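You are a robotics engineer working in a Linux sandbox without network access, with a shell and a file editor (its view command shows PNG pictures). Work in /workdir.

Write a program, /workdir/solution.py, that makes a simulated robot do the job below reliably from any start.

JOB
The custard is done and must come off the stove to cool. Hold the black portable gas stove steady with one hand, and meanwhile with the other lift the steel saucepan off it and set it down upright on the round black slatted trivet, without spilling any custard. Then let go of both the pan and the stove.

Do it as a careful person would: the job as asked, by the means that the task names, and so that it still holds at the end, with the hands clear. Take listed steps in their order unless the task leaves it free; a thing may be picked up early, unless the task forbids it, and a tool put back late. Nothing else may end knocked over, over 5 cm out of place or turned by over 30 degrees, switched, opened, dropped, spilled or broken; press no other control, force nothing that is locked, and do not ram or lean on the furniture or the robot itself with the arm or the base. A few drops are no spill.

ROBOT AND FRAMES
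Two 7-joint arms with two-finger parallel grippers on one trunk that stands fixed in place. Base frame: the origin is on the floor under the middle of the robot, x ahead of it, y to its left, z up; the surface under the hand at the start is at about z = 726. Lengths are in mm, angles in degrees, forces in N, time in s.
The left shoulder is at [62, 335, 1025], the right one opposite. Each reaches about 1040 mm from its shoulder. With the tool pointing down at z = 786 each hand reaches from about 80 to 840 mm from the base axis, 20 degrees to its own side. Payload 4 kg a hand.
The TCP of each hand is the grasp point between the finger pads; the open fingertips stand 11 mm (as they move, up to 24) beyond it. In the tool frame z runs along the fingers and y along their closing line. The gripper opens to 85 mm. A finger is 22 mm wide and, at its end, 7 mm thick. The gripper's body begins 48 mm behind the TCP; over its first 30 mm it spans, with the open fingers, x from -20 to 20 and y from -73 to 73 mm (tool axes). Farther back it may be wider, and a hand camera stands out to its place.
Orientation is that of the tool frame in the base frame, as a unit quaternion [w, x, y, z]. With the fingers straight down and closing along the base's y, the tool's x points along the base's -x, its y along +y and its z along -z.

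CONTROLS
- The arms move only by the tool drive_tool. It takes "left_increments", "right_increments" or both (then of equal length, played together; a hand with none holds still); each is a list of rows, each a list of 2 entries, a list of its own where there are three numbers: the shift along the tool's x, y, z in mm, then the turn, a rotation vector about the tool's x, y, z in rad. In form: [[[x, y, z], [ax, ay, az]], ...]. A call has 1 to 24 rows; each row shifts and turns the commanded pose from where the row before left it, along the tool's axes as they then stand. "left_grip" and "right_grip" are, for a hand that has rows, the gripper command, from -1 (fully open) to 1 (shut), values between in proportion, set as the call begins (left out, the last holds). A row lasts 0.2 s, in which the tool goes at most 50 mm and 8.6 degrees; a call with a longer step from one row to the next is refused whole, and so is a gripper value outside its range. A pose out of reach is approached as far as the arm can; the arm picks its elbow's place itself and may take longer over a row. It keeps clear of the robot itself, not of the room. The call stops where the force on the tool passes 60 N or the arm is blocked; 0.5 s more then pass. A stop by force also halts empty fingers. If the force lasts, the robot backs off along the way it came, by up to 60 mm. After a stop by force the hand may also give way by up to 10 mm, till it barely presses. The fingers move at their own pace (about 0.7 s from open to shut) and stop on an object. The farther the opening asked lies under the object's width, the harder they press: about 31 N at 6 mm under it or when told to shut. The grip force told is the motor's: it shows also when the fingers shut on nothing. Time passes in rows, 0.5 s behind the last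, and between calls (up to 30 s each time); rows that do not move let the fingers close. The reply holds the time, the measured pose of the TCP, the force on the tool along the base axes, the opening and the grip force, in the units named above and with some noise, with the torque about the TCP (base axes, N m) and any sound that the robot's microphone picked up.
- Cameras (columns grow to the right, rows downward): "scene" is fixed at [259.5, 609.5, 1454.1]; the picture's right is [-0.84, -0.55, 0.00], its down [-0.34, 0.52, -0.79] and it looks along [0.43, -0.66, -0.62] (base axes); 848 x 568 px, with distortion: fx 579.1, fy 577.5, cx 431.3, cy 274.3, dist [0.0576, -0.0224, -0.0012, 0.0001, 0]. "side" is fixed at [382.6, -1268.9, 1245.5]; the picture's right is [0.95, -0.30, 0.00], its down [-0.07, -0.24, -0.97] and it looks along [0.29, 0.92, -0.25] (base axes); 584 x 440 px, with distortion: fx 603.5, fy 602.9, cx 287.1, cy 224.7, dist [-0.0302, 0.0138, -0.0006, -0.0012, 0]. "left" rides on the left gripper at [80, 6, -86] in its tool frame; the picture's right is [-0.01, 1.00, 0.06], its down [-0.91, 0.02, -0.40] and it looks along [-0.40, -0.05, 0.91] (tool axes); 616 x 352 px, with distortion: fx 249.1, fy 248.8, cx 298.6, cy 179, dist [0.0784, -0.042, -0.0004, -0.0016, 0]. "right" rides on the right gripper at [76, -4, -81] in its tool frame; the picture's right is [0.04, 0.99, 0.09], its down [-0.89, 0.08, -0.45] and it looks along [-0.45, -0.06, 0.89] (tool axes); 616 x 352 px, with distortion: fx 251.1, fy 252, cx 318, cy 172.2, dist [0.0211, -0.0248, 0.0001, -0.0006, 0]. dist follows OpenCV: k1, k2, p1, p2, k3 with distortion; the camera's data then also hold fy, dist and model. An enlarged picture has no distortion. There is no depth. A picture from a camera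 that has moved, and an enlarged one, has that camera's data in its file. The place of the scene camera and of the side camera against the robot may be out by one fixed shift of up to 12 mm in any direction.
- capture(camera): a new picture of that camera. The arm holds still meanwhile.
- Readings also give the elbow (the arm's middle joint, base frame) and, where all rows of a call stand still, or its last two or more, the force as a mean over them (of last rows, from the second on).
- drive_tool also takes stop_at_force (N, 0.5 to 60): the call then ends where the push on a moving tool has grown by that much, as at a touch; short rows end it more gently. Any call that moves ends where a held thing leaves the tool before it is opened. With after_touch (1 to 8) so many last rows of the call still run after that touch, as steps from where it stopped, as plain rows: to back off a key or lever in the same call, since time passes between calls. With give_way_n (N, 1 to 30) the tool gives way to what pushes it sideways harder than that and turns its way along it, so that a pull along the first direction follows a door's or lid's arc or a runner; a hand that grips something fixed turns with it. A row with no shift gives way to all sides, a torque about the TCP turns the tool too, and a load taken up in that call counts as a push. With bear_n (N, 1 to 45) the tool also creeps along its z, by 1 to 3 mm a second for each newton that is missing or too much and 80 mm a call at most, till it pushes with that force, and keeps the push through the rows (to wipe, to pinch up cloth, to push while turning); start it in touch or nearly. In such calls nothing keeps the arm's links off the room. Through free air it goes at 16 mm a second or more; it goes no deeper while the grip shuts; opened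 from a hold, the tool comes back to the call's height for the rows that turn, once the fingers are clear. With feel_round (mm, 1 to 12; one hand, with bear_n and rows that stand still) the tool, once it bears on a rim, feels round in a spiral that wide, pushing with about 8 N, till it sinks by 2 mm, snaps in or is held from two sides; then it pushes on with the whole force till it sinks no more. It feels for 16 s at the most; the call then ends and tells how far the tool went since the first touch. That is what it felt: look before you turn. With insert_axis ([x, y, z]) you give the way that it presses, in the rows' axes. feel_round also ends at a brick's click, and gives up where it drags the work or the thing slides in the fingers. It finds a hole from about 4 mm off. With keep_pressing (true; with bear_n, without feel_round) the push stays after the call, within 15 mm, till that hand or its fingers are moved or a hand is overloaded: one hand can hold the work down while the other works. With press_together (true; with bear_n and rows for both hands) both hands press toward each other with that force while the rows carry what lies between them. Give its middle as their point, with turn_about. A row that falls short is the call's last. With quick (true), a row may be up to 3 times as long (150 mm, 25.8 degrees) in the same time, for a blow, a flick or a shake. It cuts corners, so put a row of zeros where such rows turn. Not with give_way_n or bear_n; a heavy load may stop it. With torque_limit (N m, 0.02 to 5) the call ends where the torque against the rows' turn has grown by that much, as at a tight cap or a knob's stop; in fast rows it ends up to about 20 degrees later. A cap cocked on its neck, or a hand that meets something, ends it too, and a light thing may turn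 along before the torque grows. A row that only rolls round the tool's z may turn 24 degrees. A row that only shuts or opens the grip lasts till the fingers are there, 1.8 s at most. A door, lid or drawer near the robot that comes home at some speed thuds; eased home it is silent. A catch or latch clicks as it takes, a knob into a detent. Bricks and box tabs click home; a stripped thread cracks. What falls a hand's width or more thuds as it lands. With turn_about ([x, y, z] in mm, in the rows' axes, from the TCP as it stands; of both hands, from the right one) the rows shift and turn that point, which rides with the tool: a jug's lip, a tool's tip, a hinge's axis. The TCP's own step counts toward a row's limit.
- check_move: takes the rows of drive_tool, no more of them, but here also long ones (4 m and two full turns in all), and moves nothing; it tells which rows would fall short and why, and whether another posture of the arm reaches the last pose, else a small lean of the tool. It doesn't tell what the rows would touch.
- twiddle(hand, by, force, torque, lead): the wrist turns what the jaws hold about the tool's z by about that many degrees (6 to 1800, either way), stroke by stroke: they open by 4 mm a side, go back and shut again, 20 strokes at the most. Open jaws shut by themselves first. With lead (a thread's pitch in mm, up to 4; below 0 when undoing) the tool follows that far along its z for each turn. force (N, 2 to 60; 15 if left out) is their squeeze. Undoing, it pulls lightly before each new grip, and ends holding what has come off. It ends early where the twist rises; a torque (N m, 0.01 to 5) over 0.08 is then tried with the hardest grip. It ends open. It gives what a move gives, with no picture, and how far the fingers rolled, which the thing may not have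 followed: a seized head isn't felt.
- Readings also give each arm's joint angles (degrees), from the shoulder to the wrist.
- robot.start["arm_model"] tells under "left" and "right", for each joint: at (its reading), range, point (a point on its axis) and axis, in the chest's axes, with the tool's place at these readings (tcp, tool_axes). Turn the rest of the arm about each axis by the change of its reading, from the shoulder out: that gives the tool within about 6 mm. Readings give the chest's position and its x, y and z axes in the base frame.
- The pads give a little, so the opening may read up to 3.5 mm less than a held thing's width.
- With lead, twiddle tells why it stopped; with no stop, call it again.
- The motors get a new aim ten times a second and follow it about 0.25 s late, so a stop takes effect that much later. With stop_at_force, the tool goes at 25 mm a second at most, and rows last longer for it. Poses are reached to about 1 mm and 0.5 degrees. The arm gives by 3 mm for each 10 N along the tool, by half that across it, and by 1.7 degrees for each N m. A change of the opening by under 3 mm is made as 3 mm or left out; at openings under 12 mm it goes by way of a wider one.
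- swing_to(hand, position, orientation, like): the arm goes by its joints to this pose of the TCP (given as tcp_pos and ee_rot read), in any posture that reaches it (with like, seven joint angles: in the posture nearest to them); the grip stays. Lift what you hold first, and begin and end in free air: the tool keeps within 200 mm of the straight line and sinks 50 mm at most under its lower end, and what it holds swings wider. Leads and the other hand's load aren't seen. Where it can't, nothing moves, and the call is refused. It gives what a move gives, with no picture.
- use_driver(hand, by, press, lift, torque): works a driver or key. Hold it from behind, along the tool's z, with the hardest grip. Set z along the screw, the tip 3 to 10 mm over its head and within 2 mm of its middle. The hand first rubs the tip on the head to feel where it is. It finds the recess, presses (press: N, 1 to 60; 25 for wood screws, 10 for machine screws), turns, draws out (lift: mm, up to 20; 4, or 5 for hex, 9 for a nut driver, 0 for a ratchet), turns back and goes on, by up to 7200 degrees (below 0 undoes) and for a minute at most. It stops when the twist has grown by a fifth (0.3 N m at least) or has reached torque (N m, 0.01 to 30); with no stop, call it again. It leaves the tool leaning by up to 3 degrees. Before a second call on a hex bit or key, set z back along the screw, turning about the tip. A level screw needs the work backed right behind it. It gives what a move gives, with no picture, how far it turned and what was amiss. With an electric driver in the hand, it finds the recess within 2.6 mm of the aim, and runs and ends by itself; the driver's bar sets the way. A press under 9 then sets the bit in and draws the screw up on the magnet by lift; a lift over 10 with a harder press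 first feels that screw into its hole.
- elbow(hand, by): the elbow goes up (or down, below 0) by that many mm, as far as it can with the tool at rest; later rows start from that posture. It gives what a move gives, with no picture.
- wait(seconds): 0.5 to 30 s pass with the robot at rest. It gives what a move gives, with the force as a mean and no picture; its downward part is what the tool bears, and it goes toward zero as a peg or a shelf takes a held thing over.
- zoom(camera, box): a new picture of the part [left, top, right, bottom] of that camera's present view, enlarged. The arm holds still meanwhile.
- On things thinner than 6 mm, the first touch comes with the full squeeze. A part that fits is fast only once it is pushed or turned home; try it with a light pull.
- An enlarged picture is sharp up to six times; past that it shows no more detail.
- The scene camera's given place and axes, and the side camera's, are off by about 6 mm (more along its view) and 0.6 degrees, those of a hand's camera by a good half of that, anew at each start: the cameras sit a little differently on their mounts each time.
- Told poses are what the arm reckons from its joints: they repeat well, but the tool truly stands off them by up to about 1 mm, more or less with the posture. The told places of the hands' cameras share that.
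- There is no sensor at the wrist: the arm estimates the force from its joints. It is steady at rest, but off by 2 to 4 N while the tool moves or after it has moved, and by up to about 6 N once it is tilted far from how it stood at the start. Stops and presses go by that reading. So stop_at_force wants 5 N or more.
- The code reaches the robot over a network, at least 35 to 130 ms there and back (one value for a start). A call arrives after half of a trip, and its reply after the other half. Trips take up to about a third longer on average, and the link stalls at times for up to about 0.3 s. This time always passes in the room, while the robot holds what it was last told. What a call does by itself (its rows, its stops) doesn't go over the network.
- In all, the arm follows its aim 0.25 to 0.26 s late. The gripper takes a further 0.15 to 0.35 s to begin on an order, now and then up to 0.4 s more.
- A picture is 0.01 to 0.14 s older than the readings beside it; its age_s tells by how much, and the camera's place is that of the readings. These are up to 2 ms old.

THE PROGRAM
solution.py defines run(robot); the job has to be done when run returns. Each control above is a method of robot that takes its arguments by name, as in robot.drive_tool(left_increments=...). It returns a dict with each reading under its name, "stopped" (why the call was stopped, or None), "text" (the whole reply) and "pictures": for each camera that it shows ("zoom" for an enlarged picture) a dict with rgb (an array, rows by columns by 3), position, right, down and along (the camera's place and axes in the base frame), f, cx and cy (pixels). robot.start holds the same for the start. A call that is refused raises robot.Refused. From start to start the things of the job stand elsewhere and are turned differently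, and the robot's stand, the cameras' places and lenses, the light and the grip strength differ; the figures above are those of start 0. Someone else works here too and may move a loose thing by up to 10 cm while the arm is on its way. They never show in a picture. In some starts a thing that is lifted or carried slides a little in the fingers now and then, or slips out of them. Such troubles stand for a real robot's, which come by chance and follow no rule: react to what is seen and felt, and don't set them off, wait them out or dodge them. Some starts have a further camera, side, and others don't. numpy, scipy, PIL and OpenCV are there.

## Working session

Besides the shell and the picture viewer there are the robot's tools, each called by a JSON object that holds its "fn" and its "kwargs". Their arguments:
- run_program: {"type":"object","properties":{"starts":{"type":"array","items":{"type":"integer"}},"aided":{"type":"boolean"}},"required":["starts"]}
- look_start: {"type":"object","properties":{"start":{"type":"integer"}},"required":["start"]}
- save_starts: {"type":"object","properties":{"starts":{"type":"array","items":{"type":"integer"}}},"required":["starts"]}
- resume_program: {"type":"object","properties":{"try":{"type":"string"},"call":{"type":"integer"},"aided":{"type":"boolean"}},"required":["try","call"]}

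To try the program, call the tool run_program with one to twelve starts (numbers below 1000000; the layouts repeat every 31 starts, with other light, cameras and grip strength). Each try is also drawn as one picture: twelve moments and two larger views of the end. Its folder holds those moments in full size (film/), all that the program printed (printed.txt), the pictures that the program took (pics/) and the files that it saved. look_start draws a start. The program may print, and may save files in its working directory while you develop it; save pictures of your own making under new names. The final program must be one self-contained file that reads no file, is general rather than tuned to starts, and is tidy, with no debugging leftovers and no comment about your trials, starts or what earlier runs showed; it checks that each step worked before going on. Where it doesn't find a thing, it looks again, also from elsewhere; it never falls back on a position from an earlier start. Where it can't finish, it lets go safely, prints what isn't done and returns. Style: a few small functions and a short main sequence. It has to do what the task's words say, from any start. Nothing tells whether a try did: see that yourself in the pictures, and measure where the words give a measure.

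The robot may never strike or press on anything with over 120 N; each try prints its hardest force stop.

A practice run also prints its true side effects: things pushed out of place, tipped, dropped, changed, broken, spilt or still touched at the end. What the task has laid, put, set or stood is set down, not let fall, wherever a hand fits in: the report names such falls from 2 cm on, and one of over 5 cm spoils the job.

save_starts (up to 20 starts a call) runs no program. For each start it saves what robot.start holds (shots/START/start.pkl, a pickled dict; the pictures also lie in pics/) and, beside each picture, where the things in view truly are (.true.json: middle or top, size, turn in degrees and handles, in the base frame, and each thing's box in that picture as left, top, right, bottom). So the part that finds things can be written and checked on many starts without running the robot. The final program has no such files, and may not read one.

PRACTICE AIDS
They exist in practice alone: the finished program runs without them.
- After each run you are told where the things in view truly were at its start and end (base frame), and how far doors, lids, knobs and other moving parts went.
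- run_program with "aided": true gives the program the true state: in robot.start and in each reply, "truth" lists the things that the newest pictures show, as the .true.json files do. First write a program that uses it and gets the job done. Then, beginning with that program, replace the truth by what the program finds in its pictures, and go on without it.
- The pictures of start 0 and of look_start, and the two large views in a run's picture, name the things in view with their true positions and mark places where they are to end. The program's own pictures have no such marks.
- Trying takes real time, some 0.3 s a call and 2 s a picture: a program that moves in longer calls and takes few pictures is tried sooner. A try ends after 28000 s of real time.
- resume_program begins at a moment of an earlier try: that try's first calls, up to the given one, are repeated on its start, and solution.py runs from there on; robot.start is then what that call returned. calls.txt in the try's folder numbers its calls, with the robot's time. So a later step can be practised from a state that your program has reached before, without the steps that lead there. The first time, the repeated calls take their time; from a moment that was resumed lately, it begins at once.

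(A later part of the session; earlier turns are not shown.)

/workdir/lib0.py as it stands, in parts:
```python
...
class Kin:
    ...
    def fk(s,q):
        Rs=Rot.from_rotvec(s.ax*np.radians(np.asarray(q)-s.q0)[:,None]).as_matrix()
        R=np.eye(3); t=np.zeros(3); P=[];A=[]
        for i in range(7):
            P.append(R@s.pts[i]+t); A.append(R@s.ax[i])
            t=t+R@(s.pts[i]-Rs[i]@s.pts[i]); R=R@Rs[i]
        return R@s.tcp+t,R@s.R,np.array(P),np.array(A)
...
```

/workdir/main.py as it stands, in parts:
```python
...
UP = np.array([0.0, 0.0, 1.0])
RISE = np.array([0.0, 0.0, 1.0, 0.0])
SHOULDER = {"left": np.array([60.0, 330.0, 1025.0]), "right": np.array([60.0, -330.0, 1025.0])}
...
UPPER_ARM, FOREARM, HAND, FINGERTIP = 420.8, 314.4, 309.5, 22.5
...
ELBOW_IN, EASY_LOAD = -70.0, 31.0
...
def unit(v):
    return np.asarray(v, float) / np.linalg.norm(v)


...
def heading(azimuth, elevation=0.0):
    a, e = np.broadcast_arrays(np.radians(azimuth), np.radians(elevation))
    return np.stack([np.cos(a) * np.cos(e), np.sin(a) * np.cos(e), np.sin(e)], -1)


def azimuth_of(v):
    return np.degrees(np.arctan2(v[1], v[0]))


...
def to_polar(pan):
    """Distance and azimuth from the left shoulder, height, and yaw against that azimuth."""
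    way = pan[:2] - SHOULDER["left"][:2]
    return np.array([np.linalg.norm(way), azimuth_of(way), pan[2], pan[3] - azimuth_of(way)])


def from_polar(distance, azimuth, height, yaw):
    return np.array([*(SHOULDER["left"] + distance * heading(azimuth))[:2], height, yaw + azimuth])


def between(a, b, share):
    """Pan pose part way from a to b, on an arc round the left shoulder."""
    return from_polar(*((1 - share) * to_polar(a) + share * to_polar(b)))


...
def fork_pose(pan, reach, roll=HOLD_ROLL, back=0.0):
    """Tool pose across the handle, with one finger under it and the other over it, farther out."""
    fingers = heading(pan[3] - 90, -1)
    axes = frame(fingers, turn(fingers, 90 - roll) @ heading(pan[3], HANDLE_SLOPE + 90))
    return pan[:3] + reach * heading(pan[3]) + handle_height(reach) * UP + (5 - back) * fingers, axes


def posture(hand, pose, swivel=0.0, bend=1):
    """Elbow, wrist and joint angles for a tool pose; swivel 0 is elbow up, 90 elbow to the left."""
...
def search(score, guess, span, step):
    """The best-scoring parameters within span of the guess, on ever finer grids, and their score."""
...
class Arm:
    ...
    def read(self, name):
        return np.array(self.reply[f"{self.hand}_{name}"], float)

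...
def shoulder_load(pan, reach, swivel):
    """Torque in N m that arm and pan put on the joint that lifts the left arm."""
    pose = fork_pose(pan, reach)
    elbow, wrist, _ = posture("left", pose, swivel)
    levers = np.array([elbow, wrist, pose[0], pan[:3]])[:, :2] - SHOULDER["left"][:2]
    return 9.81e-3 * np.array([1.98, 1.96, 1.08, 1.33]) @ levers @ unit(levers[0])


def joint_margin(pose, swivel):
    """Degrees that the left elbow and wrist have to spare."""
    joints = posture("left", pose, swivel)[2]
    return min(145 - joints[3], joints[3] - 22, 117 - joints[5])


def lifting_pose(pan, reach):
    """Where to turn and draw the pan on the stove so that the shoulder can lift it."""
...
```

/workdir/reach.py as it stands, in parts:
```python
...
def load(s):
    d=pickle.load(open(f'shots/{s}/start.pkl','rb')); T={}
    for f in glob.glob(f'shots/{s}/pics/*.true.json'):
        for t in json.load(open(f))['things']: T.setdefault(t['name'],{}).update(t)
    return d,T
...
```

```bash
cd /workdir && cat sim2.py; cat lib0.py; cat reach.py | head -30; ls
```

```text
from reach import *
import sys
exec(open('src/a_base.py').read()); exec(open('e3.py').read())
d,T=load(18); K=Kin(d,'left'); sh=SHOULDER['left']; r=172
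def ik(p,R,q):
    q=q.copy()
    for _ in range(30):
        tp,tR,Pp,A=K.fk(q); e=np.r_[p-tp,300*Rot.from_matrix(R@tR.T).as_rotvec()]
        if np.linalg.norm(e)<0.5: break
        J=np.vstack([np.cross(A,tp-Pp).T,300*A.T])
        q+=np.degrees((J.T@np.linalg.solve(J@J.T+400*np.eye(6),e)))
    return q,np.linalg.norm(e)
def go(q,a,b,n=15,back=(0,0),roll=(58,58)):
    m=99;t=0;j=0
    for s in np.linspace(0,1,n):
        x=a+s*(b-a); ps=fork_pose(x,r,roll[0]+s*(roll[1]-roll[0]),back[0]+s*(back[1]-back[0])); q,e=ik(*ps,q)
        mm=np.minimum(q-K.lim[:,0],K.lim[:,1]-q)
        if e>1: mm[3]=-e
        if mm.min()<m: m=mm.min(); j=mm.argmin()+1
        t=max(t,t2(K.fk(q)[2][3],ps[0]-HAND*ps[1][:,2],ps[0],x[:3]))
    return q,m,j,t
def raise_elbow(q,ps):
    for _ in range(80):
        tp,tR,Pp,A=K.fk(q); J=np.vstack([np.cross(A,tp-Pp).T,300*A.T]); n=np.linalg.svd(J)[2][-1]
        g=np.cross(A[:3],Pp[3]-Pp[:3])[:,2]@n[:3]
        if abs(g)<10: break
        q,e=ik(*ps,q+np.sign(g)*n*4)
    return q
if __name__=='__main__':
  rng=np.random.default_rng(0); s0=float(sys.argv[1]); hub=eval(sys.argv[2])
  for i in range(24):
    c=np.array([rng.uniform(720,860),rng.uniform(-290,-30),rng.uniform(890,940)]); h=rng.uniform(35,90); pan=np.r_[c,h]
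    toward=unit((sh-c)*[1,1,0]); hm=max(h,azimuth_of(-toward)+136)
    for hh,dd in [(x,0) for x in np.arange(h,hm,3)]+[(hm,x) for x in (0,10,20,30)]:
        b=np.r_[c+toward*dd+UP*2,hh]; ps=fork_pose(b,r); e,w,q=posture('left',ps,-80,-1)
        if t2(e,w,ps[0],b[:3])<32: break
    p,R=fork_pose(pan,r,45,60); q,e=ik(p+UP*130,R,posture('left',(p+UP*130,R),s0,-1)[2])
    q,*_=go(q,pan+[0,0,130,0],pan,5,(60,60),(45,45)); q,m0,j0,_=go(q,pan,pan,5,(60,0),(45,58))
    q,m1,j1,_=go(q,pan,b); q1=q; b2=b+[0,0,185,0]; q,m2,j2,t=go(q,b,b2,6)
    H=np.array([hub[0],hub[1],b2[2],hub[2]]); q,m3,j3,t3=go(q,b2,H); e3=K.fk(q)[2][3]; q3=q
    q=raise_elbow(q,fork_pose(H,r))
    print(pan.round(),'%d %d'%(hh,dd),'m %d'%min(m0,m1,m2,m3),'t %.1f %.1f'%(t,t3),q1[4:].round(),q3[4:].round(),e3.round(),q.round())
import numpy as np, cv2, pickle
from scipy.spatial.transform import Rotation as Rot
UP=np.array([0,0,1.])
def unit(v): v=np.asarray(v,float); return v/np.linalg.norm(v)
def heading(a,e=0): a,e=np.radians([a,e]); return np.array([np.cos(a)*np.cos(e),np.sin(a)*np.cos(e),np.sin(e)])
def frame_zx(z,x):
    z=unit(z); y=unit(np.cross(z,x)); return np.column_stack([np.cross(y,z),y,z])
class Kin:
    def __init__(s,start,hand):
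        m=start['arm_model'][hand]; C=np.array(start['chest axes']).T; o=np.array(start['chest position'])
        s.q0=np.array(m['at']); s.lim=np.array(m['range']); s.pts=np.array(m['point'])@C.T+o
        s.ax=np.array(m['axis'])@C.T; s.ax/=np.linalg.norm(s.ax,axis=1)[:,None]; s.tcp=C@np.array(m['tcp'])+o; s.R=C@np.array(m['tool_axes']).T
    def fk(s,q):
        Rs=Rot.from_rotvec(s.ax*np.radians(np.asarray(q)-s.q0)[:,None]).as_matrix()
        R=np.eye(3); t=np.zeros(3); P=[];A=[]
        for i in range(7):
            P.append(R@s.pts[i]+t); A.append(R@s.ax[i])
            t=t+R@(s.pts[i]-Rs[i]@s.pts[i]); R=R@Rs[i]
        return R@s.tcp+t,R@s.R,np.array(P),np.array(A)
    def ik(s,p,R,q,n=60,m=3):
        q=np.array(q,float)
        for _ in range(n):
            tp,tR,P,A=s.fk(q)
            e=np.r_[p-tp,300*Rot.from_matrix(R@tR.T).as_rotvec()]
            if np.linalg.norm(e)<0.3: break
            J=np.vstack([np.cross(A,tp-P).T,300*A.T])
            d=np.degrees(J.T@np.linalg.solve(J@J.T+400*np.eye(6),e))
            q=np.clip(q+d*min(1,20/np.abs(d).max()),s.lim[:,0]+m,s.lim[:,1]-m)
        return q,np.linalg.norm(e)
class Bot:
    def __init__(s,robot): s.r=robot; s.o=robot.start; s.aim={h:s.pose(h) for h in ('left','right')}
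    def pose(s,h):
        w,x,y,z=s.o[h+'_ee_rot']; return np.array(s.o[h+'_tcp_pos']),Rot.from_quat([x,y,z,w]).as_matrix()
    def rows(s,h,p,R=None,v=40,w=7):
        p0,R0=s.aim[h]; R=R0 if R is None else R; s.aim[h]=(np.array(p,float),R)
        rv=Rot.from_matrix(R0.T@R).as_rotvec(); d=np.asarray(p)-p0
        n=int(max(1,np.ceil(np.linalg.norm(d)/v),np.ceil(np.degrees(np.linalg.norm(rv))/w)))
        return [[((R0@Rot.from_rotvec(rv*i/n).as_matrix()).T@d/n).tolist(),(rv/n).tolist()] for i in range(n)]
    def move(s,h,p,R=None,v=40,w=7,grip=None,**k):
        rows=s.rows(h,p,R,v,w)
        if grip is not None: k[h+'_grip']=grip
        for i in range(0,len(rows),24):
            s.o=s.r.drive_tool(**{h+'_increments':rows[i:i+24]},**k)
            if s.o['stopped']: s.aim[h]=s.pose(h); break
        s.log(h,'move to %s'%np.round(p))
    def grip(s,h,g,n=1,**k):
        s.o=s.r.drive_tool(**{h+'_increments':[[[0,0,0],[0,0,0]]]*n,h+'_grip':g},**k); s.log(h,'grip %s'%g)
    def swing(s,h,p,R,like=None):
        x,y,z,w=Rot.from_matrix(R).as_quat()
        k={} if like is None else {'like':[float(a) for a in like]}
        s.o=s.r.swing_to(hand=h,position=[float(a) for a in p],orientation=[w,x,y,z],**k); s.aim[h]=(np.array(p,float),R); s.log(h,'swing')
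    def log(s,h,t):
        o=s.o; print(t,h,'t',o['time'],'stop',o['stopped'],'p',o[h+'_tcp_pos'],'r',o[h+'_ee_rot'],'F',o[h+'_wrist_force'],'T',o[h+'_torque'],'op',o[h+'_opening'],o[h+'_finger_force'],'q',np.round(o[h+'_joint angles']))
    def zoomat(s,cam,c,r,p=None):
        p=p or s.r.start['pictures'][cam]
        d=np.array(c)-p['position']; z=d@p['along']; u=p['cx']+p['f']*(d@p['right'])/z; v=p['cy']+p['f']*(d@p['down'])/z; h=r*p['f']/z
        H,W=p['rgb'].shape[:2]
        o=s.r.zoom(camera=cam,box=[int(max(0,u-h*W/H)),int(max(0,v-h)),int(min(W,u+h*W/H)),int(min(H,v+h))])
        for t in o.get('truth',[]):
            if t['name']=='saucepan': print('   TRUTH',t)
        return o
def truth(o):
    T={}
    for t in o['truth']: T.setdefault(t['name'],{}).update(t)
    return T
def torques(k,q,load=None,W=0,mg=1.05):
    tp,tR,P,A=k.fk(q)
    ends=np.vstack([P,tp])
    fr=[0.57,0.473,0.56,0.362,0.60,0.27,-0.22]; ms=[1.377,1.164,1.164,0.93,0.678,0.678,0.5]
    C=[ends[i]+fr[i]*(ends[i+1]-ends[i]) for i in range(7)]+[ends[6]+0.4*(tp-ends[6])]
    w=[m*9.81 for m in ms]+[mg*9.81]
    if load is not None: C.append(np.array(load,float)); w.append(W)
    C=np.array(C); w=np.array(w)
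    return np.array([np.cross((C[i:]-P[i])/1000,-UP*w[i:,None]).sum(0)@A[i] for i in range(7)])
from lib0 import *
import json,glob
def load(s):
    d=pickle.load(open(f'shots/{s}/start.pkl','rb')); T={}
    for f in glob.glob(f'shots/{s}/pics/*.true.json'):
        for t in json.load(open(f))['things']: T.setdefault(t['name'],{}).update(t)
    return d,T
if __name__=='__main__':
  for s in range(20):
    d,T=load(s); P=T['saucepan']; S=T['portable gas stove']
    u=heading(P['yaw']); c=np.array(P['centre'])-u*(P['size'][0]-P['size'][1])/2
    su=heading(S['yaw']); sv=heading(S['yaw']+90); dd=c-S['centre']
    g=c+u*115; g[2]=P['handles'][0][2]-4
    sh=np.array([60,330,1025])
    tv=T['trivet'].get('top',T['trivet'].get('centre'))
    print(s,'rim c',c[:2].round(),'on stove',round(dd@su),round(dd@sv),'h',P['yaw'],'rel',P['yaw']-S['yaw'],'table',S['foot_top_z'][0],'k',round(P['size'][1]/165,3),'wrist dist',[int(np.linalg.norm(g-310*heading(P['yaw']-a)-sh)) for a in (70,90,110,130,150,180)],'trivet',tv[:2],int(np.linalg.norm(np.array(tv[:2])-sh[:2])))
  k=Kin(d,'left'); print(k.fk(np.zeros(7)))
dbg.py
e1.py
e2.py
e3.py
e4.py
e5.py
ed.py
lib0.py
main.py
main_v1.py
mont.py
off.py
pics
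pl0.py
reach.py
runs
shots
sim1.py
sim2.py
sim3.py
sl.sh
solution.py
src
srs.py
start0
summ.py
t1.py
t10.py
t11.py
t12.py
t13.py
t14.py
t15.py
t16.py
t2.py
t3.py
t4.py
t5.py
t6.py
t7.py
t8.py
t9.py
tq.py
v
vv.py
zm.py
```

```bash
cd /workdir && ls runs/020_start35; grep -rh "the commanded" runs/*/printed.txt runs/*/calls.txt | sed -E 's/.*(the commanded[^.]*\.?[^.]{0,100}).*/\1/' | sort | uniq -c | sort -rn | head; head -c 1500 runs/020_start35/calls.txt
```

```text
calls.txt
film
film.png
log.txt
pics
printed.txt
solution.py
views.pkl
      1 the commanded pose is now the measured one p [881.7, -13
      1 the commanded pose is now the measured one p [879.6, -11
      1 the commanded pose is now the measured one p [833.1, -9
      1 the commanded pose is now the measured one p [832.1, -10
      1 the commanded pose is now the measured one p [797.4, -115
      1 the commanded pose is now the measured one p [797.3, -117
1 6.6 s swing_to
2 6.6 s capture
3 8.1 s swing_to
4 8.1 s capture
5 8.2 s zoom
6 10.6 s drive_tool
7 16.8 s swing_to
8 18.1 s drive_tool
9 18.1 s capture
10 20.1 s drive_tool
11 22.2 s drive_tool
12 28.1 s swing_to
13 28.2 s capture
14 29.6 s swing_to
15 29.7 s capture
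16 29.7 s zoom
17 32.2 s drive_tool
18 38.3 s swing_to
19 39.6 s drive_tool
20 45.0 s drive_tool
21 46.1 s wait
22 49.4 s drive_tool
23 51.1 s drive_tool
24 52.2 s wait
25 57.8 s swing_to
26 57.9 s capture
27 63.5 s swing_to
28 63.6 s capture
29 67.6 s swing_to
30 67.7 s capture
31 72.8 s swing_to
32 72.9 s capture
33 73.0 s zoom
34 73.0 s capture
35 73.1 s capture
36 77.3 s swing_to
37 77.4 s capture
38 77.5 s zoom
39 79.7 s drive_tool
40 84.8 s swing_to
41 91.0 s drive_tool
42 91.1 s capture
43 94.1 s drive_tool
44 95.2 s wait
45 97.9 s drive_tool
46 99.3 s drive_tool
47 101.5 s drive_tool
48 102.5 s wait
49 104.6 s drive_tool
50 107.2 s drive_tool
51 110.3 s drive_tool
52 111.4 s wait
53 111.4 s capture
54 116.1 s drive_tool
55 120.5 s drive_tool
56 122.8 s elbow
57 122.8 s capture
58 122.9 s capture
59 123.1 s check_move
60 129.2 s drive_tool
61 134.6 s drive_tool
62 137.9 s drive_tool
63 139.0 s wait
64 139.0 s capture
65 139.1 s capture
66 139.2 s capture
67 139.3 s capture
68 140.6 s wait
69 143.5 s drive_tool
70 146.4 s drive_tool
71 149.2 s drive_tool
72 151.5 s drive_tool
73 152.9 s drive_tool
74 154.8 s drive_tool
75 157.4 s drive_tool
76 166.0 s swing_to
77 166.0 s capture
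78 166.1 s zoom
79 167.5 s
```

```bash
cd /workdir && cat > t17.py <<'E'
import pickle,sys,numpy as np
from scipy.spatial.transform import Rotation as R
np.set_printoptions(precision=1,suppress=True,linewidth=200)
for r in sys.argv[1:]:
    d=pickle.load(open(r+'/views.pkl','rb')); print(r)
    for step,pic,T,L in d['pics']:
        if L and L[2]:
            aim,pose,reach=L
            print('  ',step,'dpos',pose[0]-aim[0],'drot(tool)',np.degrees(R.from_matrix(aim[1].T@pose[1]).as_rotvec()),'base',np.degrees(R.from_matrix(pose[1]@aim[1].T).as_rotvec()))
E
python3 t17.py runs/020_start35 runs/020_start41 runs/020_start42 runs/020_start46
```

```text
runs/020_start35
   see_slip dpos [0.4 1.1 0.7] drot(tool) [-0. -0. -2.] base [-1.9  0.3  0. ]
   watch_trivet dpos [ 0.3  7.2 -3.2] drot(tool) [ 0.8  0.8 -1.9] base [-2.2  0.   0.1]
   watch_trivet dpos [ 0.3  7.2 -3.2] drot(tool) [ 0.8  0.8 -1.9] base [-2.2  0.   0.1]
   glimpse_trivet dpos [ -1.2   0.8 -19.5] drot(tool) [ 0.4  0.5 -2.3] base [-2.4  0.1  0.1]
   watch_trivet dpos [ -1.2   0.8 -19.5] drot(tool) [ 0.4  0.5 -2.3] base [-2.4  0.1  0.1]
   watch_trivet dpos [ -1.2   0.8 -19.5] drot(tool) [ 0.4  0.5 -2.3] base [-2.4  0.1  0.1]
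   see_slip dpos [ -1.2   0.8 -19.5] drot(tool) [ 0.4  0.5 -2.3] base [-2.4  0.1  0.1]
runs/020_start41
   see_slip dpos [ 0.9  1.5 -2. ] drot(tool) [-0.2 -0.3 -2. ] base [-2.   0.5  0. ]
   watch_trivet dpos [ 2.2  8.1 -1.8] drot(tool) [ 0.3  0.1 -1.9] base [-1.9  0.5  0.1]
   watch_trivet dpos [ 2.2  8.1 -1.8] drot(tool) [ 0.3  0.1 -1.9] base [-1.9  0.5  0.1]
   glimpse_trivet dpos [  0.6   2.3 -16.3] drot(tool) [-0.4 -0.2 -2.2] base [-2.2  0.2 -0.1]
   see_slip dpos [  0.6   2.3 -16.3] drot(tool) [-0.4 -0.2 -2.2] base [-2.2  0.2 -0.1]
runs/020_start42
   see_slip dpos [-0.9 -0.3 -0.3] drot(tool) [-0.2 -0.3  0.3] base [0.3 0.3 0. ]
   watch_trivet dpos [-1.  -1.1  0.5] drot(tool) [ 0.1  0.1 -0. ] base [-0.1 -0.1  0. ]
   watch_trivet dpos [-1.  -1.1  0.5] drot(tool) [ 0.1  0.1 -0. ] base [-0.1 -0.1  0. ]
   glimpse_trivet dpos [-0.5 -0.   0.7] drot(tool) [-0.1  0.1 -0.2] base [-0.2  0.1 -0.1]
   watch_trivet dpos [-0.5 -0.   0.7] drot(tool) [-0.1  0.1 -0.2] base [-0.2  0.1 -0.1]
   watch_trivet dpos [-0.5 -0.   0.7] drot(tool) [-0.1  0.1 -0.2] base [-0.2  0.1 -0.1]
   see_slip dpos [-0.5 -0.   0.7] drot(tool) [-0.1  0.1 -0.2] base [-0.2  0.1 -0.1]
runs/020_start46
   see_slip dpos [-0.7  0.1 -3. ] drot(tool) [ 0.  -0.1  0.2] base [0.2 0.2 0.1]
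   watch_trivet dpos [ 0.4 -1.1  0.4] drot(tool) [0.2 0.2 0.1] base [-0.  -0.4  0. ]
   watch_trivet dpos [ 0.4 -1.1  0.4] drot(tool) [0.2 0.2 0.1] base [-0.  -0.4  0. ]
   glimpse_trivet dpos [ 0.3 -0.6  0.2] drot(tool) [ 0.  -0.1 -0. ] base [0.1 0.  0.1]
   see_slip dpos [ 0.3 -0.6  0.2] drot(tool) [ 0.  -0.1 -0. ] base [0.1 0.  0.1]
```

```bash
cd /workdir && cat > sim4.py <<'E'
from reach import load,Kin,Rot
import sys, multiprocessing as mp
exec(open('main.py').read())
np.set_printoptions(precision=0,suppress=True,linewidth=220)
d,T=load(18); K=Kin(d,'left')
def ik(p,R,q):
    q=q.copy()
    for _ in range(30):
        tp,tR,Pp,A=K.fk(q); e=np.r_[p-tp,300*Rot.from_matrix(R@tR.T).as_rotvec()]
        if np.linalg.norm(e)<0.5: break
        J=np.vstack([np.cross(A,tp-Pp).T,300*A.T])
        q+=np.degrees((J.T@np.linalg.solve(J@J.T+400*np.eye(6),e)))
    return q
def go(q,a,b,r,n=20,back=(0,0),roll=(58,58)):
    t=0; m=999
    for s in np.linspace(0,1,n):
        x=between(a,b,s); ps=fork_pose(x,r,roll[0]+s*(roll[1]-roll[0]),back[0]+s*(back[1]-back[0])); q=ik(*ps,q)
        t=max(t,load2(q,x)); m=min(m,np.minimum(q-K.lim[:,0],K.lim[:,1]-q).min())
    return q,t,m
def load2(q,pan):
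    tp,tR,P,A=K.fk(q); lev=np.array([P[3],tp-HAND*tR[:,2],tp,pan[:3]])[:,:2]-SHOULDER['left'][:2]
    return 9.81e-3*np.array([1.98,1.96,1.08,1.33])@lev@unit(lev[0])
def raise_elbow(q,ps):
    for _ in range(80):
        tp,tR,Pp,A=K.fk(q); J=np.vstack([np.cross(A,tp-Pp).T,300*A.T]); n=np.linalg.svd(J)[2][-1]
        g=np.cross(A[:3],Pp[3]-Pp[:3])[:,2]@n[:3]
        if abs(g)<10: break
        q=ik(*ps,q+np.sign(g)*n*4)
    return q
def upto_lift(i):
    rng=np.random.default_rng(i)
    pan=np.array([rng.uniform(720,860),rng.uniform(-290,-30),rng.uniform(890,940),rng.uniform(30,110)]); r=rng.choice([146.,172.])
    if joint_margin(fork_pose(pan,r,45,55),ELBOW_IN)<0 or joint_margin(fork_pose(pan,r),ELBOW_IN)<0: return
    b=lifting_pose(pan,r)
    p,R=fork_pose(pan,r,45,55); q=ik(p+UP*200,R,posture('left',(p+UP*200,R),ELBOW_IN,-1)[2]); qs=q
    q,*_=go(q,pan+200*RISE,pan,r,12,(55,55),(45,45)); q,*_=go(q,pan,pan,r,6,(55,0),(45,58)); q0=q
    q,_,m1=go(q,pan,b,r); q1=q; b2=b+185*RISE; q,t,m2=go(q,b,b2,r,12)
    return pan,r,b2,qs,q0,q1,q,t,min(m1,m2)
def one(i):
    o=upto_lift(i)
    if not o: return
    pan,r,b2,qs,q0,q1,q2,t,m=o
    _,az,h,yaw=to_polar(b2); H=from_polar(665,az+5,h,90)
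    q3,t3,m3=go(q2,b2,H,r,30); q4=raise_elbow(q3,fork_pose(H,r))
    return i,pan,to_polar(pan)[3],to_polar(b2),r,qs,q0,q1,q2,q3,q4,t,t3,min(m,m3)
if __name__=='__main__':
    R=[x for x in mp.Pool().map(one,range(300)) if x]
    import pickle; pickle.dump(R,open('sim4.pkl','wb'))
    bad=[x for x in R if not(x[10][5]<0 and abs(x[10][4])<90)]
    print(len(R),len(bad))
    for x in bad[:30]: print(x[0],x[1],'%d'%x[2],x[3],x[4],*[q[4:6] for q in x[5:11]],'%.1f %.1f %d'%x[11:])
E
nproc; time python3 sim4.py
```

```text
2
275 46
9 [ 842. -215.  920.   92.] 127 [ 923.  -35. 1107.  136.] 172.0 [-97.  -5.] [-117.   -6.] [-120.  -23.] [-118.  -24.] [-174.   98.] [-149.   62.] 34.0 33.6 0
14 [ 836. -196.  925.   99.] 132 [ 908.  -34. 1112.  136.] 146.0 [-145.  -18.] [-158.  -17.] [-158.  -18.] [-152.  -19.] [-163.   93.] [-153.   62.] 33.2 33.0 11
35 [ 767. -171.  937.  106.] 141 [ 857.  -35. 1124.  141.] 146.0 [-148.  -28.] [-160.  -22.] [-160.  -21.] [-153.  -23.] [-160.   91.] [-153.   60.] 29.8 29.4 13
43 [ 811. -279.  891.   97.] 136 [ 937.  -39. 1078.  136.] 146.0 [-150.  -28.] [-159.  -30.] [-159.  -25.] [-154.  -23.] [-170.   95.] [-155.   67.] 35.7 35.4 4
44 [ 737. -223.  910.  108.] 146 [ 864.  -39. 1097.  147.] 172.0 [-151.  -36.] [-161.  -31.] [-161.  -30.] [-155.  -30.] [-165.   96.] [-150.   63.] 29.7 29.3 9
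50 [830. -73. 917. 108.] 135 [ 869.  -28. 1104.  136.] 172.0 [-123.  -13.] [-138.   -8.] [-138.   -8.] [-129.  -10.] [-171.   98.] [-149.   63.] 29.3 29.1 4
53 [ 722. -103.  907.  105.] 137 [ 791.  -33. 1094.  138.] 146.0 [-121.  -16.] [-136.  -10.] [-136.  -10.] [-126.  -10.] [-173.   96.] [-154.   64.] 25.1 27.8 1
56 [ 822. -286.  939.   88.] 126 [ 949.  -39. 1126.  136.] 146.0 [-147.  -11.] [-163.  -12.] [-163.  -24.] [-159.  -26.] [-158.   90.] [-152.   59.] 36.5 36.4 11
60 [ 765. -283.  893.  109.] 150 [ 904.  -41. 1080.  150.] 172.0 [-157.  -50.] [-164.  -48.] [-163.  -43.] [-159.  -42.] [-169.   96.] [-151.   66.] 33.5 33.0 6
70 [ 773. -102.  906.  107.] 138 [ 834.  -31. 1093.  138.] 172.0 [-125.  -16.] [-140.  -11.] [-140.  -11.] [-130.  -11.] [-173.   98.] [-150.   64.] 27.0 28.2 1
73 [ 789. -211.  903.  109.] 145 [ 878.  -37. 1090.  145.] 172.0 [-152.  -36.] [-161.  -33.] [-161.  -29.] [-155.  -29.] [-167.   96.] [-150.   64.] 30.6 30.2 8
82 [860. -68. 901. 108.] 134 [ 873.  -26. 1088.  136.] 172.0 [-124.  -14.] [-138.  -12.] [-138.  -11.] [-129.  -11.] [-175.   98.] [-150.   64.] 29.7 29.4 0
97 [ 814. -178.  916.  108.] 142 [ 879.  -34. 1103.  142.] 172.0 [-149.  -30.] [-160.  -26.] [-160.  -22.] [-153.  -23.] [-164.   95.] [-150.   62.] 30.3 30.0 10
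99 [ 791. -143.  916.  108.] 140 [ 871.  -33. 1103.  141.] 172.0 [-142.  -23.] [-155.  -18.] [-155.  -18.] [-147.  -19.] [-166.   96.] [-150.   63.] 29.6 29.2 8
103 [ 764. -232.  899.   99.] 137 [ 870.  -39. 1086.  137.] 172.0 [-136.  -19.] [-149.  -17.] [-150.  -12.] [-141.  -12.] [-172.   97.] [-150.   65.] 29.4 29.2 3
116 [744. -62. 938. 106.] 135 [ 788.  -30. 1125.  136.] 146.0 [-116.  -12.] [-133.   -3.] [-133.   -3.] [-121.   -6.] [-167.   96.] [-152.   60.] 24.9 27.6 7
126 [721. -45. 893. 108.] 137 [ 760.  -30. 1080.  138.] 146.0 [-111.  -15.] [-125.   -8.] [-125.   -8.] [-114.   -6.] [-178.   96.] [-155.   66.] 23.2 28.0 -2
127 [ 729. -235.  905.  103.] 143 [ 876.  -40. 1092.  143.] 172.0 [-146.  -28.] [-158.  -24.] [-157.  -24.] [-151.  -24.] [-168.   96.] [-150.   64.] 30.2 29.8 7
129 [ 774. -229.  935.  101.] 139 [ 877.  -38. 1122.  139.] 146.0 [-151.  -28.] [-162.  -25.] [-162.  -20.] [-155.  -22.] [-160.   91.] [-153.   60.] 31.1 30.8 13
135 [ 797. -217.  935.  109.] 145 [ 888.  -37. 1122.  146.] 146.0 [-156.  -43.] [-164.  -39.] [-164.  -34.] [-159.  -36.] [-159.   91.] [-153.   60.] 32.7 32.4 10
138 [800. -86. 918. 105.] 134 [ 849.  -29. 1105.  134.] 172.0 [-106.  -10.] [-121.   -4.] [-121.   -3.] [-109.   -5.] [-175.   98.] [-149.   63.] 27.9 28.6 0
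142 [ 723. -262.  922.  107.] 148 [ 859.  -42. 1109.  149.] 146.0 [-156.  -46.] [-164.  -42.] [-164.  -37.] [-159.  -38.] [-163.   92.] [-153.   62.] 31.1 30.7 11
162 [ 730. -229.  922.   95.] 134 [ 873.  -40. 1109.  135.] 172.0 [-122.  -12.] [-138.   -7.] [-138.   -7.] [-128.   -9.] [-170.   98.] [-149.   62.] 29.6 29.3 5
163 [ 833. -283.  918.   94.] 132 [ 956.  -38. 1105.  136.] 146.0 [-153.  -23.] [-163.  -25.] [-163.  -26.] [-159.  -26.] [-163.   92.] [-153.   63.] 37.1 37.0 10
165 [ 785. -140.  929.  105.] 138 [ 864.  -33. 1116.  138.] 172.0 [-137.  -18.] [-151.  -12.] [-151.  -12.] [-142.  -14.] [-165.   96.] [-149.   61.] 29.0 28.6 10
168 [ 758. -280.  931.   95.] 135 [ 897.  -41. 1118.  136.] 146.0 [-149.  -22.] [-161.  -20.] [-161.  -16.] [-153.  -18.] [-161.   92.] [-153.   61.] 32.3 32.1 12
170 [830. -41. 933. 107.] 132 [ 855.  -26. 1120.  133.] 146.0 [-119.  -11.] [-136.   -5.] [-135.   -5.] [-125.   -8.] [-168.   96.] [-153.   61.] 29.2 28.9 7
176 [ 847. -251.  937.  100.] 135 [ 949.  -36. 1124.  136.] 146.0 [-157.  -30.] [-165.  -30.] [-165.  -24.] [-161.  -25.] [-158.   89.] [-152.   60.] 36.4 36.3 9
178 [ 827. -278.  890.   91.] 129 [ 948.  -38. 1077.  136.] 146.0 [-138.  -15.] [-150.  -19.] [-152.  -27.] [-147.  -25.] [-172.   95.] [-155.   67.] 36.7 36.4 2
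189 [ 788. -253.  913.   96.] 134 [ 903.  -39. 1100.  136.] 146.0 [-146.  -21.] [-157.  -20.] [-158.  -18.] [-151.  -18.] [-166.   94.] [-154.   63.] 32.9 32.6 8
real	0m8.909s
user	0m16.274s
sys	0m0.108s
```

```bash
cd /workdir && cat runs/020_start46/log.txt | cut -c1-130 | sed -n '/> grip_pan/,/plan_way/p' | grep "^  \."; grep "ERR pan\|plan_grip" runs/020_start46/log.txt
```

```text
  . drive l 81.2 [ 703.1   51.4 1102.1] F [-1.4, -1.2, -2.9] op 72.5 0.1 q [ 26  32   0  62   7  54 -13] RF 12.5  
  . swing l 87.9 [ 825.7   24.4 1082. ] F [-1.5, -3.9, -4.0] op 72.5 0.0 q [ 53  68  74  92  16 -65 -21] RF 12.3  
  . drive l 94.1 [826.   24.2 941.8] F [-1.8, -2.9, -3.0] op 72.5 0.0 q [ 51  83  68  91   0 -70 -14] RF 12.6  
  . drive l 97.2 [825.7  24.5 882. ] F [-1.0, -2.6, -3.3] op 72.5 0.0 q [ 50  89  64  88  -7 -70 -10] RF 12.3  
  . wait l 98.2 [825.6  24.4 882.1] F [-1.0, -2.7, -3.2] op 72.5 0.1 q [ 50  89  64  88  -7 -70 -10] RF 12.5  
  . drive l 101.0 [872.6  -4.1 880.6] F [-2.6, -4.4, -5.5] op 72.5 0.1 q [ 47  90  65  75  -7 -60 -10] RF 12.4  
  . drive l 102.3 [872.9  -4.5 881.5] F [-1.3, -3.5, -4.8] op 72.5 0.1 q [ 45  87  60  75  -4 -61 -18] RF 12.7  
  . drive l 104.0 [872.8  -4.1 881.3] F [-1.8, -2.3, -4.4] op 44.4 7.2 q [ 45  87  60  75  -5 -61 -17] RF 12.5  
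  . wait l 105.1 [872.9  -4.2 881.3] F [-1.5, -2.3, -4.3] op 44.4 7.5 q [ 45  87  60  75  -5 -61 -17] RF 12.5  
  . drive l 110.1 [757.1  21.9 882.2] F [3.0, -3.8, -3.1] op 44.9 9.7 q [  75   89   64   80 -110  -27   64] RF 12.5  
  . drive l 113.6 [756.   21.5 907.8] F [1.6, -3.5, -14.9] op 48.5 22.2 q [  76   86   65   82 -108  -25   64] RF 12.9  
  . wait l 114.7 [756.   21.3 907.9] F [1.4, -3.8, -14.2] op 48.5 21.7 q [  76   86   65   82 -108  -25   63] RF 12.9  
  . drive l 119.5 [ 756.5   20.7 1068. ] F [0.5, -4.7, -15.2] op 48.5 21.2 q [  76   67   67   84 -106  -23   80] RF 12.8  
  . drive l 124.4 [ 723.   155.7 1068.3] F [-1.9, -4.8, -16.3] op 48.0 18.8 q [  51   94  106  119 -176   95  114] RF 12.7  
  . elbow l 127.6 [ 723.   155.9 1068. ] F [-0.8, -4.0, -18.1] op 48.0 18.8 q [  42   49   56  119 -157   81  174] RF 12.8  
ERR pan [ 0.23 -2.05 -1.14 -0.31] depth 2.1
> plan_grip
 = plan_grip 141.8 0 None
```

```bash
cd /workdir && cat > sim5.py <<'E'
exec(open('sim4.py').read().split("def one")[0])
THR=float(sys.argv[1]); DIST=float(sys.argv[2])
def one(i):
    o=upto_lift(i)
    if not o: return
    pan,r,b2,qs,q0,q1,q2,t,m=o
    dist,az,h,yaw=to_polar(b2); H=from_polar(665,az+5,h,90); q=q2; tt=0; e=np.zeros(3); rule=q[5]<0 and q[4]<THR
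    if rule:
        M=from_polar(min(dist,DIST),az,h,yaw); q,t3,m3=go(q,b2,M,r,10); e=K.fk(q)[2][3]; q=raise_elbow(q,fork_pose(M,r)); b2=M; tt=load2(q,M)
    qm=q
    q3,t3,m3=go(q,b2,H,r,30); q4=raise_elbow(q3,fork_pose(H,r))
    return i,pan,to_polar(pan)[3],np.r_[dist,yaw],r,q1,q2,qm,q3,q4,t,t3,min(m,m3),rule,e
if __name__=='__main__':
    R=[x for x in mp.Pool().map(one,range(500)) if x]
    bad=[x for x in R if not(x[9][5]<0 and abs(x[9][4])<90)]
    print(len(R),len(bad),sum(x[13] for x in R))
    for x in bad[:12]+[x for x in R if x[13]][:14]: print(x[0],x[1],'%d'%x[2],x[3],x[4],*[q[4:6] for q in x[5:10]],'%.1f %.1f %d'%x[10:13],x[13],x[14])
    print(sorted(int(x[6][4]) for x in R if x[6][5]<0)[::8]); print(sorted(int(x[6][4]) for x in R if x[6][5]>0)[::3])
E
time python3 sim5.py -70 760
```

```text
459 53 99
9 [ 842. -215.  920.   92.] 127 [923. 136.] 172.0 [-120.  -23.] [-118.  -24.] [-247.   67.] [-150.   61.] [-150.   61.] 34.0 28.6 -76 True [  53.  -88. 1077.]
14 [ 836. -196.  925.   99.] 132 [908. 136.] 146.0 [-158.  -18.] [-152.  -19.] [-151.   -0.] [-163.   93.] [-153.   62.] 33.2 26.9 11 True [  53.  -78. 1129.]
43 [ 811. -279.  891.   97.] 136 [937. 136.] 146.0 [-159.  -25.] [-154.  -23.] [-153.    1.] [-170.   95.] [-155.   66.] 35.7 27.3 4 True [  19.  -83. 1093.]
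50 [830. -73. 917. 108.] 135 [869. 136.] 172.0 [-138.   -8.] [-129.  -10.] [-245.   67.] [-150.   61.] [-150.   61.] 29.3 28.8 -75 True [ 105.  -82. 1097.]
56 [ 822. -286.  939.   88.] 126 [949. 136.] 146.0 [-163.  -24.] [-159.  -26.] [-156.   -1.] [-159.   90.] [-152.   60.] 36.5 26.5 11 True [  18.  -72. 1143.]
70 [ 773. -102.  906.  107.] 138 [834. 138.] 172.0 [-140.  -11.] [-130.  -11.] [-130.    0.] [-172.   98.] [-150.   64.] 27.0 28.2 2 True [  68.  -82. 1113.]
82 [860. -68. 901. 108.] 134 [873. 136.] 172.0 [-138.  -11.] [-129.  -11.] [-246.   68.] [-150.   64.] [-150.   64.] 29.7 29.0 -73 True [ 113.  -84. 1081.]
103 [ 764. -232.  899.   99.] 137 [870. 137.] 172.0 [-150.  -12.] [-141.  -12.] [-161.    2.] [-165.   95.] [-151.   65.] 29.4 27.6 9 True [  18.  -82. 1099.]
116 [744. -62. 938. 106.] 135 [788. 136.] 146.0 [-133.   -3.] [-121.   -6.] [-121.   -1.] [-167.   96.] [-152.   60.] 24.9 27.6 8 True [  83.  -73. 1145.]
138 [800. -86. 918. 105.] 134 [849. 134.] 172.0 [-121.   -3.] [-109.   -5.] [-244.   66.] [-150.   62.] [-150.   62.] 27.9 28.7 -74 True [ 106.  -88. 1050.]
162 [ 730. -229.  922.   95.] 134 [873. 135.] 172.0 [-138.   -7.] [-128.   -9.] [-245.   66.] [-150.   61.] [-150.   61.] 29.6 28.7 -75 True [  19.  -83. 1097.]
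163 [ 833. -283.  918.   94.] 132 [956. 136.] 146.0 [-163.  -26.] [-159.  -26.] [-157.    0.] [-163.   92.] [-154.   62.] 37.1 26.8 11 True [  23.  -78. 1122.]
1 [792. -43. 897. 106.] 132 [821. 133.] 146.0 [-88. -17.] [-78.  -4.] [-63. -67.] [ 25. -65.] [ 25. -65.] 27.7 29.8 24 True [ 124.  -47. 1201.]
9 [ 842. -215.  920.   92.] 127 [923. 136.] 172.0 [-120.  -23.] [-118.  -24.] [-247.   67.] [-150.   61.] [-150.   61.] 34.0 28.6 -76 True [  53.  -88. 1077.]
14 [ 836. -196.  925.   99.] 132 [908. 136.] 146.0 [-158.  -18.] [-152.  -19.] [-151.   -0.] [-163.   93.] [-153.   62.] 33.2 26.9 11 True [  53.  -78. 1129.]
35 [ 767. -171.  937.  106.] 141 [857. 141.] 146.0 [-160.  -21.] [-153.  -23.] [-77. -70.] [ 27. -59.] [ 27. -59.] 29.8 29.5 14 True [  35.  -71. 1152.]
43 [ 811. -279.  891.   97.] 136 [937. 136.] 146.0 [-159.  -25.] [-154.  -23.] [-153.    1.] [-170.   95.] [-155.   66.] 35.7 27.3 4 True [  19.  -83. 1093.]
44 [ 737. -223.  910.  108.] 146 [864. 147.] 172.0 [-161.  -30.] [-155.  -30.] [-82. -77.] [ 30. -63.] [ 30. -63.] 29.7 29.2 13 True [  -6.  -70. 1138.]
45 [ 800. -153.  928.   95.] 128 [874. 136.] 172.0 [-103.  -21.] [-104.  -22.] [-67. -66.] [ 31. -60.] [ 31. -60.] 30.5 28.5 24 True [  69.  -39. 1226.]
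50 [830. -73. 917. 108.] 135 [869. 136.] 172.0 [-138.   -8.] [-129.  -10.] [-245.   67.] [-150.   61.] [-150.   61.] 29.3 28.8 -75 True [ 105.  -82. 1097.]
53 [ 722. -103.  907.  105.] 137 [791. 138.] 146.0 [-136.  -10.] [-126.  -10.] [-71. -70.] [ 26. -64.] [ 26. -64.] 25.1 29.8 24 True [  56.  -78. 1128.]
56 [ 822. -286.  939.   88.] 126 [949. 136.] 146.0 [-163.  -24.] [-159.  -26.] [-156.   -1.] [-159.   90.] [-152.   60.] 36.5 26.5 11 True [  18.  -72. 1143.]
60 [ 765. -283.  893.  109.] 150 [904. 150.] 172.0 [-163.  -43.] [-159.  -42.] [-87. -80.] [ 29. -66.] [ 29. -65.] 33.5 29.7 11 True [ -20.  -70. 1127.]
70 [ 773. -102.  906.  107.] 138 [834. 138.] 172.0 [-140.  -11.] [-130.  -11.] [-130.    0.] [-172.   98.] [-150.   64.] 27.0 28.2 2 True [  68.  -82. 1113.]
73 [ 789. -211.  903.  109.] 145 [878. 145.] 172.0 [-161.  -29.] [-155.  -29.] [-81. -75.] [ 30. -64.] [ 30. -64.] 30.6 29.1 13 True [  14.  -75. 1129.]
82 [860. -68. 901. 108.] 134 [873. 136.] 172.0 [-138.  -11.] [-129.  -11.] [-246.   68.] [-150.   64.] [-150.   64.] 29.7 29.0 -73 True [ 113.  -84. 1081.]
[-162, -159, -157, -155, -153, -150, -146, -140, -130, -126, -114, -106, -77, -55, -35, -31, -27, -22, -18, -15, -11, -10, -9, -6, -5, -3, -1, 0, 1, 2, 5, 8, 11]
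[-90, -70, -69, -67, -66, -65, -63, -63, -62, -62, -60, -59, -58, -58, -57, -57, -56, -56, -55, -54, -53, -52, -52, -50, -49, -49, -48, -48, -47, -46, -46, -44, -43, -43, -42, -42, -41, -40, -40, -39, -38, -38, -37, -36, -36, -35, -35, -34, -33, -32, -32, -31, -31, -30, -30, -29, -29, -28, -28, -27, -26, -25, -24, -24, -23]
real	0m14.811s
user	0m27.759s
sys	0m0.074s
```

```bash
cd /workdir && cat > sim6.py <<'E'
exec(open('sim4.py').read().split("def one")[0])
import pickle,re,glob
R=pickle.load(open('sim4.pkl','rb'))
print('around on the way in:')
for x in R:
    if x[2]<124 and x[7][5]<0 and x[7][4]<-60: print(x[1],'%d'%x[2],x[3],*[q[[1,2,4,5]] for q in x[5:11]])
def panof(q,r):
    tp,tR,_,_=K.fk(q); yaw=azimuth_of(tR[:,2])+90; return np.r_[tp-fork_pose(np.array([0,0,0,yaw]),r)[0],yaw]
print('real runs')
for f in sorted(glob.glob('runs/*/log.txt')):
    L=open(f).read().split('\n')
    i=[k for k,l in enumerate(L) if l.startswith('> bears_pan')]
    if not i: continue
    qs=[(l,np.array(re.search(r'q \[([^]]*)\]',l).group(1).split(),float)) for l in L[:i[0]] if l.startswith('  . ') and l.split()[2]=='l']
    w=[k for k,(l,q) in enumerate(qs) if 'wait' in l][-1]
    a,b=qs[w][1],qs[w+1][1]; pa,pb=panof(a,150),panof(b,150)
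    q,_,_=go(a,pa,pb,150)
    print(f[5:-8],to_polar(pa)[[0,3]],to_polar(pb)[[0,3]],a[:6],b[:6],q[:6],K.fk(b)[2][3])
E
python3 sim6.py
```

```text
around on the way in:
[837. -64. 901.  48.] 75 [ 871.  -27. 1088.  129.] [ 73.  76.  21. -74.] [ 90.  64.   9. -64.] [ 95.  79. -63. -12.] [ 72.  81. -45.  -9.] [ 45.  52.  28. -78.] [ 35.   9.  30. -65.]
[ 822. -253.  912.   86.] 123 [ 929.  -37. 1099.  136.] [ 69.  78. -41.  -7.] [ 96.  83. -73.  -8.] [  85.   62. -111.  -28.] [  64.   59. -111.  -28.] [ 39.  40.  30. -72.] [ 34.   8.  30. -63.]
[ 840. -275.  903.   82.] 120 [ 957.  -38. 1090.  136.] [ 72.  76. -48.  -6.] [ 94.  77. -93. -12.] [  85.   53. -115.  -38.] [  67.   50. -115.  -36.] [ 40.  41.  26. -73.] [ 35.   9.  26. -65.]
[ 836. -208.  936.   89.] 123 [ 914.  -35. 1123.  136.] [ 68.  79. -61.  -5.] [ 85.  66. -75. -19.] [  79.   54. -105.  -34.] [  60.   51. -108.  -34.] [ 33.  35.  29. -66.] [ 30.  12.  28. -60.]
[ 777. -168.  896.   39.] 73 [ 873.  -35. 1083.  131.] [ 74.  75.  21. -74.] [ 91.  64.  10. -63.] [101.  85. -75.  -5.] [ 75.  84. -56.  -5.] [ 44.  50.  28. -78.] [ 36.   9.  29. -66.]
real runs
014_start0 [900. 114.] [874. 136.] [ 71.  94.  80.  81. -21. -26.] [ 84. 103.  95.  80. -33.  14.] [ 84. 105.  97.  80. -35.  15.] [115. -75. 924.]
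015_start1 [885. 109.] [866. 136.] [ 59.  89.  73.  84. -18. -37.] [ 77. 105.  97.  82. -42.  14.] [ 77. 106.  99.  82. -44.  15.] [163. -62. 910.]
015_start3 [828. 101.] [827. 113.] [ 51.  84.  65.  93. -10. -58.] [ 61.  86.  67.  97. -23. -43.] [ 60.  85.  65.  97. -25. -44.] [ 272.  -33. 1048.]
015_start8 [875.  86.] [856. 128.] [ 49.  84.  62.  69.   4. -61.] [ 84.  94.  81.  89. -54. -10.] [ 84.  93.  80.  89. -57. -11.] [115. -86. 989.]
015_start9 [799. 128.] [800. 128.] [ 75.  93.  73. 100. -51. -21.] [ 75.  92.  73. 100. -51. -21.] [ 75.  92.  73. 100. -51. -21.] [ 178.  -73. 1004.]
016_start13 [917. 122.] [885. 135.] [ 73.  98.  83.  75. -52. -11.] [ 81. 113. 108.  77. -60.  21.] [ 81. 113. 107.  77. -59.  20.] [134. -48. 855.]
016_start14 [849. 105.] [850. 120.] [ 62.  85.  70.  91. -13. -50.] [ 73.  88.  74.  93. -29. -27.] [ 73.  88.  74.  93. -30. -27.] [ 193.  -69. 1033.]
016_start18 [946.  88.] [947.  88.] [ 44.  87.  62.  49.   4. -45.] [ 44.  87.  62.  49.   3. -45.] [ 44.  87.  61.  49.   4. -45.] [ 369.   44. 1041.]
016_start2 [836.  78.] [842. 117.] [ 35.  87.  59.  67.   7. -72.] [ 64.  83.  58.  93. -37. -41.] [ 64.  83.  58.  93. -37. -41.] [ 251.  -42. 1071.]
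016_start5 [837.  88.] [838.  89.] [ 46.  85.  60.  80.   0. -67.] [ 46.  85.  60.  80.  -1. -67.] [ 46.  85.  59.  80.  -0. -67.] [ 358.   34. 1056.]
016_start6 [916.  93.] [906. 104.] [ 50.  85.  65.  66.  -2. -49.] [ 59.  84.  66.  77. -14. -42.] [ 59.  84.  66.  77. -12. -41.] [ 284.  -24. 1063.]
019_start38 [850.  94.] [857. 123.] [ 48.  87.  61.  81.  -8. -62.] [ 72.  91.  67.  88. -54. -27.] [ 72.  90.  67.  88. -53. -27.] [ 199.  -67. 1012.]
020_start35 [843. 117.] [849. 120.] [ 75.  94.  74.  93. -29. -32.] [ 77.  94.  76.  92. -32. -26.] [ 77.  93.  75.  92. -33. -27.] [164. -76. 989.]
020_start41 [840. 103.] [838. 115.] [ 54.  84.  68.  92. -11. -54.] [ 63.  84.  69.  96. -23. -38.] [ 63.  85.  69.  96. -24. -38.] [ 259.  -39. 1063.]
020_start42 [812.  87.] [813. 108.] [ 42.  81.  62.  86.   4. -72.] [ 59.  79.  62. 100. -16. -53.] [ 58.  78.  61. 100. -16. -54.] [ 281.  -20. 1100.]
020_start43 [905. 102.] [876. 136.] [ 51.  88.  68.  75. -13. -44.] [ 75. 110. 105.  79. -54.  20.] [ 75. 110. 105.  79. -54.  20.] [175. -46. 875.]
020_start46 [865.  91.] [861. 137.] [ 45.  87.  60.  75.  -5. -61.] [  75.   89.   64.   80. -110.  -27.] [  75.   88.   63.   80. -109.  -28.] [ 178.  -74. 1026.]
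020_start47 [859.  95.] [860. 125.] [ 49.  82.  65.  83.  -3. -58.] [ 73.  90.  78.  90. -43. -17.] [ 73.  89.  77.  90. -41. -17.] [ 193.  -69. 1019.]
020_start48 [890. 117.] [890. 117.] [ 66.  92.  79.  84. -25. -24.] [ 66.  92.  79.  84. -26. -24.] [ 66.  91.  78.  84. -25. -24.] [ 241.  -50. 1004.]
```

```bash
cd /workdir && cat > sim7.py <<'E'
exec(open('sim4.py').read().split("def one")[0])
np.set_printoptions(precision=1)
for r in (142,172):
  for D in (850,880,910,940):
    print(r,D,[ '%d: %.1f'%(y,shoulder_load(from_polar(D,-33,900,y),r,-70)) for y in (110,115,120,125,130,136,142)], [posture('left',fork_pose(from_polar(D,-33,900,y),r),-70,-1)[2][4].round() for y in (115,120,125,130,136)])
for s in range(20):
    d_,T=load(s); P=T['saucepan']; c=np.array(P['centre'])-heading(P['yaw'])*(P['size'][0]-P['size'][1])/2; c[2]=P['handles'][0][2]
    print(s,to_polar(np.r_[c,P['yaw']]),'%.2f'%(P['size'][1]/165.5),end=' | ')
E
python3 sim7.py
```

```text
142 850 ['110: 32.6', '115: 31.8', '120: 31.1', '125: 30.6', '130: 30.2', '136: 30.2', '142: 30.5'] [np.float64(-33.0), np.float64(-43.0), np.float64(-59.0), np.float64(-81.0), np.float64(-110.0)]
142 880 ['110: 34.3', '115: 33.5', '120: 32.9', '125: 32.5', '130: 32.2', '136: 32.2', '142: 32.6'] [np.float64(-35.0), np.float64(-48.0), np.float64(-66.0), np.float64(-90.0), np.float64(-118.0)]
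142 910 ['110: 36.2', '115: 35.4', '120: 34.8', '125: 34.4', '130: 34.3', '136: 34.4', '142: 34.9'] [np.float64(-39.0), np.float64(-54.0), np.float64(-76.0), np.float64(-101.0), np.float64(-126.0)]
142 940 ['110: 38.1', '115: 37.4', '120: 36.9', '125: 36.5', '130: 36.4', '136: 36.6', '142: 37.2'] [np.float64(-45.0), np.float64(-64.0), np.float64(-88.0), np.float64(-113.0), np.float64(-133.0)]
172 850 ['110: 32.6', '115: 31.7', '120: 30.8', '125: 30.0', '130: 29.5', '136: 29.2', '142: 29.2'] [np.float64(-28.0), np.float64(-37.0), np.float64(-50.0), np.float64(-68.0), np.float64(-97.0)]
172 880 ['110: 34.3', '115: 33.4', '120: 32.5', '125: 31.9', '130: 31.4', '136: 31.1', '142: 31.2'] [np.float64(-30.0), np.float64(-40.0), np.float64(-55.0), np.float64(-76.0), np.float64(-106.0)]
172 910 ['110: 36.1', '115: 35.2', '120: 34.4', '125: 33.8', '130: 33.3', '136: 33.2', '142: 33.4'] [np.float64(-33.0), np.float64(-45.0), np.float64(-63.0), np.float64(-86.0), np.float64(-115.0)]
172 940 ['110: 38.0', '115: 37.1', '120: 36.3', '125: 35.8', '130: 35.4', '136: 35.3', '142: 35.6'] [np.float64(-37.0), np.float64(-52.0), np.float64(-73.0), np.float64(-98.0), np.float64(-124.0)]
0 [901.4 -37.7 923.  113.7] 1.00 | 1 [883.7 -29.7 915.  109.7] 1.00 | 2 [833.3 -30.1 888.   57.1] 0.97 | 3 [826.7 -26.2 917.  101.2] 0.98 | 4 [843.2 -36.2 901.  117.2] 0.98 | 5 [837.1 -33.  900.   88. ] 0.97 | 6 [920.3 -38.3 936.   95.3] 1.02 | 7 [851.  -31.5 884.   93.5] 0.97 | 8 [869.  -40.2 916.   88.2] 0.99 | 9 [780.5 -28.1 897.   73.1] 0.98 | 10 [837.7 -27.6 933.  103.6] 1.01 | 11 [813.9 -28.8 938.   87.8] 1.02 | 12 [906.6 -29.3 916.  101.3] 0.99 | 13 [928.1 -38.3 902.  124.3] 0.98 | 14 [850.6 -33.1 941.  105.1] 1.02 | 15 [862.5 -31.5 884.   90.5] 0.97 | 16 [861.1 -30.6 943.   95.6] 1.02 | 17 [889.  -30.3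 933.  117.3] 1.02 | 18 [942.8 -40.8 930.   88.8] 1.01 | 19 [933.2 -31.3 912.  115.3] 0.98 | 
```

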